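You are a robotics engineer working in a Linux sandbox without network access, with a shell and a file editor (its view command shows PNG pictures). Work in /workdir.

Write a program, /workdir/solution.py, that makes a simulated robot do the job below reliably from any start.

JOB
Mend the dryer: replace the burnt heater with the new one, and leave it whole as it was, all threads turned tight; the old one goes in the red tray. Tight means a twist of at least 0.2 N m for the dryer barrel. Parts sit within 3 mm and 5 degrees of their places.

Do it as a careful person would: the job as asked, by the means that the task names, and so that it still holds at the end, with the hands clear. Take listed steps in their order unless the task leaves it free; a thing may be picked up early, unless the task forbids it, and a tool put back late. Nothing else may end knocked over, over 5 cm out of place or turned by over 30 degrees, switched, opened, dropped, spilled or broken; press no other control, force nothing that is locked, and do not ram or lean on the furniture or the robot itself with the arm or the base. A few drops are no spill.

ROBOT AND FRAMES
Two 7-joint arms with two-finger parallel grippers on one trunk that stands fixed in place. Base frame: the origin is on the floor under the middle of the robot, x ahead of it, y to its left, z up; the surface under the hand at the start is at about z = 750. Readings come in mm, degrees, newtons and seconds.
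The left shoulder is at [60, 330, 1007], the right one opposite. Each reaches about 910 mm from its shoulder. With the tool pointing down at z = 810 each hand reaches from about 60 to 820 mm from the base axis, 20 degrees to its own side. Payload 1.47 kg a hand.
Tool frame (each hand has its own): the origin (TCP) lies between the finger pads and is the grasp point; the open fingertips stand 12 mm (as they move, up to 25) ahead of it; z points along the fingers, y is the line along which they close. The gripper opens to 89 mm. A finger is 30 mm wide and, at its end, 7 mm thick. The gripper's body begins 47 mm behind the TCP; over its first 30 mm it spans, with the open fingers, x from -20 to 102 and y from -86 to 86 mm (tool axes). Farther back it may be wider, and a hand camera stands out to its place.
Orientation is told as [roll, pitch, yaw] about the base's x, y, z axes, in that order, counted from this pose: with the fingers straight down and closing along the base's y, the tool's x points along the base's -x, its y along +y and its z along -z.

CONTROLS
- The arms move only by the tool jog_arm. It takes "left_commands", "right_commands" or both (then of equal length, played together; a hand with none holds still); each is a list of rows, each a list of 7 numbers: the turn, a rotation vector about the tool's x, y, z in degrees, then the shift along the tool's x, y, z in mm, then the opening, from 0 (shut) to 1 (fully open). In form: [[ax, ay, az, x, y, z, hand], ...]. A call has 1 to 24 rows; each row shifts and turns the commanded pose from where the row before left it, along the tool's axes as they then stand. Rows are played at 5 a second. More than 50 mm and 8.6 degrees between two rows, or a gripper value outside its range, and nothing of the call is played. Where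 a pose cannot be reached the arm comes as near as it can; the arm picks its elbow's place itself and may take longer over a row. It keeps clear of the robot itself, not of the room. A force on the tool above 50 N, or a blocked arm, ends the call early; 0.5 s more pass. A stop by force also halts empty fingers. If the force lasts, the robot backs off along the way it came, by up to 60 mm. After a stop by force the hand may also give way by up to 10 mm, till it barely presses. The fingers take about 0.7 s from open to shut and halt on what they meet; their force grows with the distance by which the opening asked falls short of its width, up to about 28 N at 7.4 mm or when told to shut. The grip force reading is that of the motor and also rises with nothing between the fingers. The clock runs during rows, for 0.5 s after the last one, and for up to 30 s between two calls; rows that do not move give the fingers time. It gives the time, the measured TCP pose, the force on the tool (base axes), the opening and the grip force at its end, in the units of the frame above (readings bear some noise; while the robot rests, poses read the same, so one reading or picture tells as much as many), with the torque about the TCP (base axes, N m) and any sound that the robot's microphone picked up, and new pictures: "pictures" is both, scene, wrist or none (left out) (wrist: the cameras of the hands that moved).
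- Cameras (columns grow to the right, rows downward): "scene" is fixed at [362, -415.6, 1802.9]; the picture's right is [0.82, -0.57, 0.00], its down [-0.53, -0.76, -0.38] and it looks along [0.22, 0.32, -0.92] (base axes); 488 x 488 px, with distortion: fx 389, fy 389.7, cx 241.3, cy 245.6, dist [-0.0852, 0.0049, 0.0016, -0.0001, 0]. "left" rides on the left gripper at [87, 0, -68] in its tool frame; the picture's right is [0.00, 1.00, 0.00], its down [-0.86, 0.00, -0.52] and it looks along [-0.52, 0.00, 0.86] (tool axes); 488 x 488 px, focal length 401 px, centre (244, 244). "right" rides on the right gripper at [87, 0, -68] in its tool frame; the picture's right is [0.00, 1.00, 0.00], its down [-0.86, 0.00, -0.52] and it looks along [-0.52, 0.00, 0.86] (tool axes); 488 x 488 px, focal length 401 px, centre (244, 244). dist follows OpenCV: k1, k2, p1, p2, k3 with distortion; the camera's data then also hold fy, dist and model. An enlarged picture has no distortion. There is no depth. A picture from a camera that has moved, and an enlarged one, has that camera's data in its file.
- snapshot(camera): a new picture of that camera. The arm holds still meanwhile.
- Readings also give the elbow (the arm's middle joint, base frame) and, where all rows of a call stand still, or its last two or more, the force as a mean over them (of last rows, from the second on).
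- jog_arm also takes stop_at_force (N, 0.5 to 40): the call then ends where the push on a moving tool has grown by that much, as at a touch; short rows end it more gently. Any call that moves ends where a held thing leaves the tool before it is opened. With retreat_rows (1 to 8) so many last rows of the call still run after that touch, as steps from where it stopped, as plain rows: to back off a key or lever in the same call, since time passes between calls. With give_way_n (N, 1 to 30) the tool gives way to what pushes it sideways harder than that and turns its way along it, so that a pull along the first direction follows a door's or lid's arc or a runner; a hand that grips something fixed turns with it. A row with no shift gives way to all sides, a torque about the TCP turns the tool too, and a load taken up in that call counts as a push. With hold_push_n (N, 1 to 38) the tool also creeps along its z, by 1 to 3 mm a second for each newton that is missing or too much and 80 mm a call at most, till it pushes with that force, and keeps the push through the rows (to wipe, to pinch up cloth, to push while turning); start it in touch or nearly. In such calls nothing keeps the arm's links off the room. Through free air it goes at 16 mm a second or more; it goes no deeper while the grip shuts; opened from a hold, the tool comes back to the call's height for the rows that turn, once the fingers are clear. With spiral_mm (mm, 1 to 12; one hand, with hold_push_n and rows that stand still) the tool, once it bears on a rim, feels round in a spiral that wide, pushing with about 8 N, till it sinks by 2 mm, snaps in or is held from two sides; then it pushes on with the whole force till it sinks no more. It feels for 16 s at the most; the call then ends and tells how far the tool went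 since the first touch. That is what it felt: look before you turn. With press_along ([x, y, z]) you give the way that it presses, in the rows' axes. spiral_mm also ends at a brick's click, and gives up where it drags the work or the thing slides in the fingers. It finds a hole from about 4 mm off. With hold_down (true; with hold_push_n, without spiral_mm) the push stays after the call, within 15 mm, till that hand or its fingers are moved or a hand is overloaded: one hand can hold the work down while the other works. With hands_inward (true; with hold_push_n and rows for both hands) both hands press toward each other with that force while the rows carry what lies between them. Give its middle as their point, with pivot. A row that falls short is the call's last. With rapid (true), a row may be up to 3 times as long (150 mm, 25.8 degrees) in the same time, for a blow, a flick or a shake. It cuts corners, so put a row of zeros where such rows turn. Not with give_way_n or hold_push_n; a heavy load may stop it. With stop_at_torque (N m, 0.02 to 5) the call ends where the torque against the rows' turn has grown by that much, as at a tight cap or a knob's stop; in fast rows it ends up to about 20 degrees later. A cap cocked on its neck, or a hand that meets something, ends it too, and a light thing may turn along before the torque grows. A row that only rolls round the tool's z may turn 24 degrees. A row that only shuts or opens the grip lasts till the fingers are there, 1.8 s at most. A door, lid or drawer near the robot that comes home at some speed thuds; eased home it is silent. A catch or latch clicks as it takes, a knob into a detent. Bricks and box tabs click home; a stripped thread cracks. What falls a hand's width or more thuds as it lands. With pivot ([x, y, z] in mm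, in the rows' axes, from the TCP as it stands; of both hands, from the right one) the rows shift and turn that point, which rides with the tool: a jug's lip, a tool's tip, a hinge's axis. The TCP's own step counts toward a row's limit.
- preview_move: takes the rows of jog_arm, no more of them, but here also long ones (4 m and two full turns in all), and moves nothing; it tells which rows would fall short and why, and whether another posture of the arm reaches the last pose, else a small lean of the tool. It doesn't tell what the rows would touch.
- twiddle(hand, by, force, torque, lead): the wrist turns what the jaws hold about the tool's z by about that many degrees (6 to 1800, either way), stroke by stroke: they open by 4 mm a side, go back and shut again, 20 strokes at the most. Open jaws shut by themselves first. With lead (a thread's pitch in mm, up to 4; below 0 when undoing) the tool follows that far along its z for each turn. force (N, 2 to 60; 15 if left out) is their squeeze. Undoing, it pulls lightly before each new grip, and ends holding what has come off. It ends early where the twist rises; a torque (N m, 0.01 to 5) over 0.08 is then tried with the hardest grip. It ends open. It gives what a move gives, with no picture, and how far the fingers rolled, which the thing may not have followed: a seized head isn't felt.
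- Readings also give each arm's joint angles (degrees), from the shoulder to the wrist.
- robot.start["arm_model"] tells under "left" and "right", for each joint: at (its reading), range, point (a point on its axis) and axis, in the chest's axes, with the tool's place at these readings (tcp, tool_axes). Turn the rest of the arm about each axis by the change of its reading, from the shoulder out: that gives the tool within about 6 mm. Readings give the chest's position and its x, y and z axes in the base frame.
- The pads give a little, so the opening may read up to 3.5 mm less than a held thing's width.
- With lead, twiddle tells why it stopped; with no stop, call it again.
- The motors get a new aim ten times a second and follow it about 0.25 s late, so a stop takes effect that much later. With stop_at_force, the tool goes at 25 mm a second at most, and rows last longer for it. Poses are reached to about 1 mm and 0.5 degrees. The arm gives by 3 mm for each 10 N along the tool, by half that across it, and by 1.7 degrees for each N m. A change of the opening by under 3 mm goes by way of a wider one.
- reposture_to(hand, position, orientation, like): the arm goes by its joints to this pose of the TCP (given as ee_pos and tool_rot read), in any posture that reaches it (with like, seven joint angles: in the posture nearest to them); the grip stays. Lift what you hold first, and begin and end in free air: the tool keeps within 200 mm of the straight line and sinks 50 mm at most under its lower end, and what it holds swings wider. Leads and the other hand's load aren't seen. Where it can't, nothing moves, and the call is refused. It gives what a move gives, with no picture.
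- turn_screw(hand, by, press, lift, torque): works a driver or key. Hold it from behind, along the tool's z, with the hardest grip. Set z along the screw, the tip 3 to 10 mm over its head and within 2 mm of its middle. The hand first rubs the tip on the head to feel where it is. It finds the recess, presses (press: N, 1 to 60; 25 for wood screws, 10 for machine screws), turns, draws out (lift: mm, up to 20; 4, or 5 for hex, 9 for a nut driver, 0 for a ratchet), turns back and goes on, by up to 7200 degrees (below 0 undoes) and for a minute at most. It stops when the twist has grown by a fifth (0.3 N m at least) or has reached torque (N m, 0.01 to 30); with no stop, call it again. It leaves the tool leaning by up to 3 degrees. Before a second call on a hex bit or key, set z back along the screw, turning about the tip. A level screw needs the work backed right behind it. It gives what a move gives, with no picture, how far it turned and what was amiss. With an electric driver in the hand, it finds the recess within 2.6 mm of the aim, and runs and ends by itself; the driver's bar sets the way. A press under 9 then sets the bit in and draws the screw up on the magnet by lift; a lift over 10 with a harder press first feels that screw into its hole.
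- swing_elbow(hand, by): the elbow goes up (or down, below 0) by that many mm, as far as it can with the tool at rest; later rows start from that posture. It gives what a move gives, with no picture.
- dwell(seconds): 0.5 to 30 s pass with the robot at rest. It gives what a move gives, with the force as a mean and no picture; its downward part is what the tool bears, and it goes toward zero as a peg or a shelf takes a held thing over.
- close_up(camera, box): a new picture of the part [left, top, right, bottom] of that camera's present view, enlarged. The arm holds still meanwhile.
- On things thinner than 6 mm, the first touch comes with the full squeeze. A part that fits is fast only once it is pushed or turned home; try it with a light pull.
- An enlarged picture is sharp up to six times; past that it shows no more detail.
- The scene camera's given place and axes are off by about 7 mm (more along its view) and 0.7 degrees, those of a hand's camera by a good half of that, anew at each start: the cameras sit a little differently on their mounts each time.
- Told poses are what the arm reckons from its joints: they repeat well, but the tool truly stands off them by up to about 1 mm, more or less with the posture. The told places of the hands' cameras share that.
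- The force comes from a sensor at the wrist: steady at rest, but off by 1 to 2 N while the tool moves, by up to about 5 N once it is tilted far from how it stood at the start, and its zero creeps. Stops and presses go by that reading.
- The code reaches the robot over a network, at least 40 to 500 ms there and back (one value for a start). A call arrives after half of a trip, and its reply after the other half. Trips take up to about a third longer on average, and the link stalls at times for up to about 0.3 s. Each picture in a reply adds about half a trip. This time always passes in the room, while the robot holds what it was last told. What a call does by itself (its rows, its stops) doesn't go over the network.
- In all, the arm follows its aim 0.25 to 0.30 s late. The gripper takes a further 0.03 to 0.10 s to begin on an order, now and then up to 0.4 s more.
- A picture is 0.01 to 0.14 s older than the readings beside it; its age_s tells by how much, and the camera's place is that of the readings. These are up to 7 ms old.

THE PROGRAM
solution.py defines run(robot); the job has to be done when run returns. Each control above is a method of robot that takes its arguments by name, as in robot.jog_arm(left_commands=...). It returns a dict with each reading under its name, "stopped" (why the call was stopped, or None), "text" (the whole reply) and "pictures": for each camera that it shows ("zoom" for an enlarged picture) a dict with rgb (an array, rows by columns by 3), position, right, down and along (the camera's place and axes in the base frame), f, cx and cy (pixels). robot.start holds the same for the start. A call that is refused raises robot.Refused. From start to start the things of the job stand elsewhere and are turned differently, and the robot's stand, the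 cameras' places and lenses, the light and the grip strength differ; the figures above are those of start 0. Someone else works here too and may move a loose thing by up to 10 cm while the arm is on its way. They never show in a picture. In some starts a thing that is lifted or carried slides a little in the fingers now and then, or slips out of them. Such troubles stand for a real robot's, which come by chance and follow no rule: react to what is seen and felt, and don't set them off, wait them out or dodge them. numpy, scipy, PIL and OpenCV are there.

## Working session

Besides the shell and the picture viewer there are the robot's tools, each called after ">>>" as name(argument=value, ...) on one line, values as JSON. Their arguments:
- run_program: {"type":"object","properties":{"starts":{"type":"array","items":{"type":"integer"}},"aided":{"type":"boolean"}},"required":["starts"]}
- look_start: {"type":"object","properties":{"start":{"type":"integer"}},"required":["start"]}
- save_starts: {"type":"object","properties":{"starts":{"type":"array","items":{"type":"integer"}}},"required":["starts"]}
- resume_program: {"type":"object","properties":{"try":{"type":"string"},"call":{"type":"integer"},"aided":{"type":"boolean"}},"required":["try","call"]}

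Start 0 reads:
clock: 0.0
left_ee_pos: [372.5, 121.4, 1099.1]
left_tool_rot: [0.0, 0.0, 0.0]
left_force: [0.0, 0.0, 0.0]
left_moment: [0.0, 0.0, 0.0]
left_gripper_width: 88.7
left_finger_force: 0.1
left_joint angles: [56.1, -20.8, -17.9, 114.8, -6.3, 85.1, -140.2]
left_elbow: [41.1, 385.9, 1299.0]
right_ee_pos: [366.1, -138.9, 1092.8]
right_tool_rot: [0.1, 0.2, 0.0]
right_force: [0.0, 0.0, 0.0]
right_moment: [0.0, 0.0, 0.0]
right_gripper_width: 88.7
right_finger_force: 0.1
right_joint angles: [57.4, -24.3, -19.9, 118.3, -7.9, 84.8, -140.1]
right_elbow: [34.0, -403.0, 1294.0]
chest position: [-0.0, -0.1, 1006.9]
chest axes: [[1.0, 0.0, 0.0], [0.0, 1.0, 0.0], [0.0, 0.0, 1.0]]
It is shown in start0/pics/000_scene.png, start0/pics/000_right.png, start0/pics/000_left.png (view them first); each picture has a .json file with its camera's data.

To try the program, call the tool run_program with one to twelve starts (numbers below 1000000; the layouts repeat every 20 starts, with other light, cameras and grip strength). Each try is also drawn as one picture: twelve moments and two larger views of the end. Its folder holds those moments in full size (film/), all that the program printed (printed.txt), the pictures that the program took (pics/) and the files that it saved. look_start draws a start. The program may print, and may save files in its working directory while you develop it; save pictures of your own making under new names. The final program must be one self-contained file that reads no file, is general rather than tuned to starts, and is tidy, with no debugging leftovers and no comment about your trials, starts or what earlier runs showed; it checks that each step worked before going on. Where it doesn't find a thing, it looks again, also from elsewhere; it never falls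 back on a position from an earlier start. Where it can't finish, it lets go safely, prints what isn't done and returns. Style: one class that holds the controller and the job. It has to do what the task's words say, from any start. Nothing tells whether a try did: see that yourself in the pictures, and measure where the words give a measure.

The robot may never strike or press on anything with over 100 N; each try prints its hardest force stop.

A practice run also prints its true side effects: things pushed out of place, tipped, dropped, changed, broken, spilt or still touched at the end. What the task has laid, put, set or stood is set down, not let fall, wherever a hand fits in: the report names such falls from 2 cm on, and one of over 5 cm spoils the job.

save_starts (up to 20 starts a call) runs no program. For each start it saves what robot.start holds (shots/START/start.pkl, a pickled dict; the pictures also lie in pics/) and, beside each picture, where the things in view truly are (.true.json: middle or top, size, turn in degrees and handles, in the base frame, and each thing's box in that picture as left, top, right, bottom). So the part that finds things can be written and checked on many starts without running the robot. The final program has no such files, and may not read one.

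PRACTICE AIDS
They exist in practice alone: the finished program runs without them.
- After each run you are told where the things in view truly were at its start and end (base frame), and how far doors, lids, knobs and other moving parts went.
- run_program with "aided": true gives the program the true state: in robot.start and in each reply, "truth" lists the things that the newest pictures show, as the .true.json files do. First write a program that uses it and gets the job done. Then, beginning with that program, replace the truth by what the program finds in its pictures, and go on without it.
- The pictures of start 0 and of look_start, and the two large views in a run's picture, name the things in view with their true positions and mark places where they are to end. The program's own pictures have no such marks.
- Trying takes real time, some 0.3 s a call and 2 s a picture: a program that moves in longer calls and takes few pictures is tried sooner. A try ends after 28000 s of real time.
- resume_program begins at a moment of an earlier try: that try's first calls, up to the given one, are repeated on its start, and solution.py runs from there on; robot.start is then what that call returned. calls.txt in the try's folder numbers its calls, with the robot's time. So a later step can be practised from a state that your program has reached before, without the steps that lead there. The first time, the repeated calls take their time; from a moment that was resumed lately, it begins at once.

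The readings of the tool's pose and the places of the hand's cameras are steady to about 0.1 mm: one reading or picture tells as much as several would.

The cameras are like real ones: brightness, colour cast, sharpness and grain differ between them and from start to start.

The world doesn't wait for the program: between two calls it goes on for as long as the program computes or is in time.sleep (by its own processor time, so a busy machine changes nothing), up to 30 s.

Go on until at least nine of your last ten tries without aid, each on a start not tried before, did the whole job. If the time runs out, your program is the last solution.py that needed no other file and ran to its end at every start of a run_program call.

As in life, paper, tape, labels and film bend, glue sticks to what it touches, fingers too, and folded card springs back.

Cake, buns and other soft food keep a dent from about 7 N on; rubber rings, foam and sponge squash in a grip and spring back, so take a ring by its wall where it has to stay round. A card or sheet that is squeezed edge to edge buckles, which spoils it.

```bash
cd /workdir; ls -laR . | head -50; cat start0/pics/*.json; nproc; free -g; python3 -V
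```

```text
.:
total 16
drwxr-xr-x  4 agent agent 4096 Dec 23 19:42 .
drwxr-xr-x 22 root  root  4096 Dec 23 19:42 ..
drwxr-xr-x  2 agent agent 4096 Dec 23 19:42 pics
drwxr-xr-x  3 agent agent 4096 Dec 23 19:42 start0

./pics:
total 8
drwxr-xr-x 2 agent agent 4096 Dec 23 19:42 .
drwxr-xr-x 4 agent agent 4096 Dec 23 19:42 ..

./start0:
total 12
drwxr-xr-x 3 agent agent 4096 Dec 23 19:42 .
drwxr-xr-x 4 agent agent 4096 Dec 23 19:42 ..
drwxr-xr-x 2 agent agent 4096 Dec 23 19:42 pics

./start0/pics:
total 932
drwxr-xr-x 2 agent agent   4096 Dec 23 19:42 .
drwxr-xr-x 3 agent agent   4096 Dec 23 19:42 ..
-rw-r--r-- 1 agent agent    193 Jan  1  1970 000_left.json
-rw-r--r-- 1 agent agent 295761 Jan  1  1970 000_left.png
-rw-r--r-- 1 agent agent    191 Jan  1  1970 000_right.json
-rw-r--r-- 1 agent agent 309542 Jan  1  1970 000_right.png
-rw-r--r-- 1 agent agent    276 Jan  1  1970 000_scene.json
-rw-r--r-- 1 agent agent 322065 Jan  1  1970 000_scene.png
{"position": [285.8, 121.6, 1166.7], "right": [0.0003, 1.0, 0.0012], "down": [0.8565, -0.0009, 0.5161], "along": [0.5162, 0.0008, -0.8565], "f": 401.4, "cx": 244.0, "cy": 244.0, "age_s": 0.101}{"position": [279.6, -138.8, 1160.3], "right": [0.0002, 1.0, 0.0027], "down": [0.858, -0.0017, 0.5136], "along": [0.5136, 0.0022, -0.858], "f": 401.4, "cx": 244.0, "cy": 244.0, "age_s": 0.11}{"position": [362.0, -415.6, 1802.9], "right": [0.8202, -0.5721, 0.0], "down": [-0.5281, -0.7572, -0.3843], "along": [0.2199, 0.3152, -0.9232], "f": 389.0, "cx": 241.3, "cy": 245.6, "fy": 389.7, "dist": [-0.0852, 0.0049, 0.0016, -0.0001, 0], "model": "radial", "age_s": 0.099}2
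               total        used        free      shared  buff/cache   available
Mem:               3           0           3           0           0           3
Swap:              0           0           0
Python 3.13.15
```

View /workdir/start0/pics/000_scene.png

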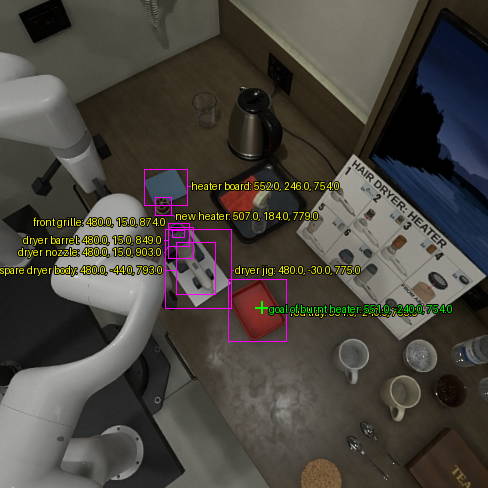

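View /workdir/start0/pics/000_right.png

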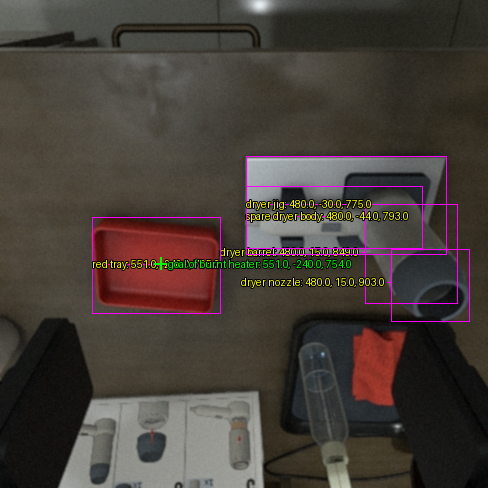

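View /workdir/start0/pics/000_left.png

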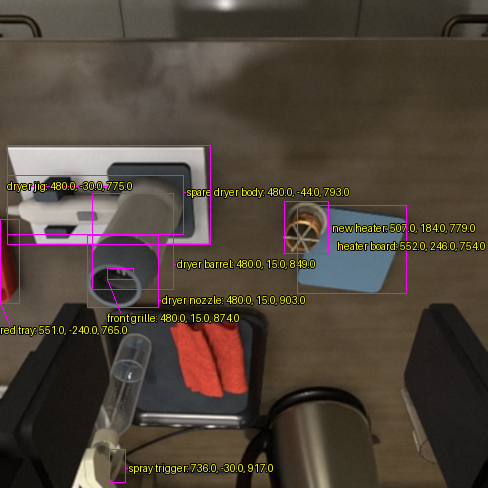

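>>> save_starts(starts=[0,1,2,3,4,5,6,7,8,9,10,11,12,13,14,15,16,17,18,19])

```text
shots/0: start.pkl, pics/000_scene.true.json, pics/000_right.true.json, pics/000_left.true.json
shots/1: start.pkl, pics/000_scene.true.json, pics/000_right.true.json, pics/000_left.true.json
shots/2: start.pkl, pics/000_scene.true.json, pics/000_right.true.json, pics/000_left.true.json
shots/3: start.pkl, pics/000_scene.true.json, pics/000_right.true.json, pics/000_left.true.json
shots/4: start.pkl, pics/000_scene.true.json, pics/000_right.true.json, pics/000_left.true.json
shots/5: start.pkl, pics/000_scene.true.json, pics/000_right.true.json, pics/000_left.true.json
shots/6: start.pkl, pics/000_scene.true.json, pics/000_right.true.json, pics/000_left.true.json
shots/7: start.pkl, pics/000_scene.true.json, pics/000_right.true.json, pics/000_left.true.json
shots/8: start.pkl, pics/000_scene.true.json, pics/000_right.true.json, pics/000_left.true.json
shots/9: start.pkl, pics/000_scene.true.json, pics/000_right.true.json, pics/000_left.true.json
shots/10: start.pkl, pics/000_scene.true.json, pics/000_right.true.json, pics/000_left.true.json
shots/11: start.pkl, pics/000_scene.true.json, pics/000_right.true.json, pics/000_left.true.json
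shots/12: start.pkl, pics/000_scene.true.json, pics/000_right.true.json, pics/000_left.true.json
shots/13: start.pkl, pics/000_scene.true.json, pics/000_right.true.json, pics/000_left.true.json
shots/14: start.pkl, pics/000_scene.true.json, pics/000_right.true.json, pics/000_left.true.json
shots/15: start.pkl, pics/000_scene.true.json, pics/000_right.true.json, pics/000_left.true.json
shots/16: start.pkl, pics/000_scene.true.json, pics/000_right.true.json, pics/000_left.true.json
shots/17: start.pkl, pics/000_scene.true.json, pics/000_right.true.json, pics/000_left.true.json
shots/18: start.pkl, pics/000_scene.true.json, pics/000_right.true.json, pics/000_left.true.json
shots/19: start.pkl, pics/000_scene.true.json, pics/000_right.true.json, pics/000_left.true.json
```

```bash
cd /workdir; ls -R shots | head -30; cat shots/0/pics/*.true.json 2>/dev/null || cat shots/0/*.true.json; ls pics | head
```

```text
shots:
0
1
10
11
12
13
14
15
16
17
18
19
2
3
4
5
6
7
8
9

shots/0:
pics
start.pkl

shots/0/pics:
000_left.json
000_left.png
000_left.true.json
{"time_s": 0.0, "things": [{"name": "new heater", "centre": [507.0, 184.0, 779.0], "size": [47.0, 45.0, 48.0], "yaw": -28.0, "tilt": 15, "foot_top_z": [749.0, 810.0], "box": [284, 201, 328, 253]}, {"name": "front grille", "centre": [480.0, 15.0, 874.0], "size": [47.0, 47.0, 16.0], "yaw": -90.0, "tilt": 0, "foot_top_z": [866.0, 882.0], "box": [107, 268, 133, 279]}, {"name": "dryer barrel", "centre": [480.0, 15.0, 849.0], "size": [57.0, 56.0, 90.0], "yaw": -90.0, "tilt": 0, "foot_top_z": [804.0, 894.0], "box": [92, 193, 173, 289]}, {"name": "dryer nozzle", "centre": [480.0, 15.0, 903.0], "size": [56.0, 55.0, 34.0], "yaw": -90.0, "tilt": 0, "foot_top_z": [886.0, 920.0], "box": [87, 235, 158, 307]}, {"name": "red tray", "top": [551.0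, -240.0, 754.0], "size": [134.0, 104.0], "yaw": -97.0}, {"name": "spare dryer body", "centre": [480.0, -44.0, 793.0], "size": [183.0, 66.0, 70.0], "yaw": -90.0, "tilt": 0, "foot_top_z": [758.0, 828.0], "box": [7, 175, 183, 234]}, {"name": "dryer jig", "centre": [480.0, -30.0, 775.0], "size": [210.0, 120.0, 50.0], "yaw": -90.0, "tilt": 0, "foot_top_z": [750.0, 800.0], "box": [7, 145, 210, 244]}, {"name": "red tray", "centre": [551.0, -240.0, 765.0], "size": [140.0, 110.0, 30.0], "yaw": -97.0, "tilt": 0, "foot_top_z": [750.0, 780.0], "box": [0, 219, 19, 303]}, {"name": "heater board", "centre": [552.0, 246.0, 754.0], "size": [110.0, 110.0, 8.0], "yaw": -99.0, "tilt": 0, "foot_top_z": [750.0, 758.0], "box": [297, 205, 406, 293]}, {"name": "spray trigger", "centre": [736.0, -30.0, 917.0], "handles": [[742.0, -29.0, 908.0]], "moves": "turns", "axis": [-0.26, 0.97, 0.0], "pivot": [732.0, -31.0, 935.0], "now": -0.0, "shut_open": [0.0, 20.0], "box": [109, 449, 125, 482]}]}{"time_s": 0.0, "things": [{"name": "new heater", "centre": [507.0, 184.0, 779.0], "size": [47.0, 45.0, 48.0], "yaw": -28.0, "tilt": 15, "foot_top_z": [749.0, 810.0]}, {"name": "front grille", "centre": [480.0, 15.0, 874.0], "size": [47.0, 47.0, 16.0], "yaw": -90.0, "tilt": 0, "foot_top_z": [866.0, 882.0]}, {"name": "dryer barrel", "centre": [480.0, 15.0, 849.0], "size": [57.0, 56.0, 90.0], "yaw": -90.0, "tilt": 0, "foot_top_z": [804.0, 894.0], "box": [365, 204, 457, 303]}, {"name": "dryer nozzle", "centre": [480.0, 15.0, 903.0], "size": [56.0, 55.0, 34.0], "yaw": -90.0, "tilt": 0, "foot_top_z": [886.0, 920.0], "box": [391, 249, 469, 321]}, {"name": "red tray", "top": [551.0, -240.0, 754.0], "size": [134.0, 104.0], "yaw": -97.0}, {"name": "spare dryer body", "centre": [480.0, -44.0, 793.0], "size": [183.0, 66.0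, 70.0], "yaw": -90.0, "tilt": 0, "foot_top_z": [758.0, 828.0], "box": [246, 186, 422, 248]}, {"name": "dryer jig", "centre": [480.0, -30.0, 775.0], "size": [210.0, 120.0, 50.0], "yaw": -90.0, "tilt": 0, "foot_top_z": [750.0, 800.0], "box": [246, 156, 446, 254]}, {"name": "red tray", "centre": [551.0, -240.0, 765.0], "size": [140.0, 110.0, 30.0], "yaw": -97.0, "tilt": 0, "foot_top_z": [750.0, 780.0], "box": [92, 217, 220, 313]}, {"name": "heater board", "centre": [552.0, 246.0, 754.0], "size": [110.0, 110.0, 8.0], "yaw": -99.0, "tilt": 0, "foot_top_z": [750.0, 758.0]}, {"name": "spray trigger", "centre": [736.0, -30.0, 917.0], "handles": [[742.0, -29.0, 908.0]], "moves": "turns", "axis": [-0.26, 0.97, 0.0], "pivot": [732.0, -31.0, 935.0], "now": -0.0, "shut_open": [0.0, 20.0]}]}{"time_s": 0.0, "things": [{"name": "new heater", "centre": [507.0, 184.0, 779.0], "size": [47.0, 45.0, 48.0], "yaw": -28.0, "tilt": 15, "foot_top_z": [749.0, 810.0], "box": [155, 197, 171, 215]}, {"name": "front grille", "centre": [480.0, 15.0, 874.0], "size": [47.0, 47.0, 16.0], "yaw": -90.0, "tilt": 0, "foot_top_z": [866.0, 882.0], "box": [172, 230, 184, 237]}, {"name": "dryer barrel", "centre": [480.0, 15.0, 849.0], "size": [57.0, 56.0, 90.0], "yaw": -90.0, "tilt": 0, "foot_top_z": [804.0, 894.0], "box": [168, 227, 193, 258]}, {"name": "dryer nozzle", "centre": [480.0, 15.0, 903.0], "size": [56.0, 55.0, 34.0], "yaw": -90.0, "tilt": 0, "foot_top_z": [886.0, 920.0], "box": [168, 223, 189, 246]}, {"name": "red tray", "top": [551.0, -240.0, 754.0], "size": [134.0, 104.0], "yaw": -97.0}, {"name": "spare dryer body", "centre": [480.0, -44.0, 793.0], "size": [183.0, 66.0, 70.0], "yaw": -90.0, "tilt": 0, "foot_top_z": [758.0, 828.0], "box": [176, 242, 215, 294]}, {"name": "dryer jig", "centre": [480.0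, -30.0, 775.0], "size": [210.0, 120.0, 50.0], "yaw": -90.0, "tilt": 0, "foot_top_z": [750.0, 800.0], "box": [165, 229, 231, 308]}, {"name": "red tray", "centre": [551.0, -240.0, 765.0], "size": [140.0, 110.0, 30.0], "yaw": -97.0, "tilt": 0, "foot_top_z": [750.0, 780.0], "box": [228, 279, 286, 341]}, {"name": "heater board", "centre": [552.0, 246.0, 754.0], "size": [110.0, 110.0, 8.0], "yaw": -99.0, "tilt": 0, "foot_top_z": [750.0, 758.0], "box": [144, 169, 187, 205]}, {"name": "spray trigger", "centre": [736.0, -30.0, 917.0], "handles": [[742.0, -29.0, 908.0]], "moves": "turns", "axis": [-0.26, 0.97, 0.0], "pivot": [732.0, -31.0, 935.0], "now": -0.0, "shut_open": [0.0, 20.0]}]}
```

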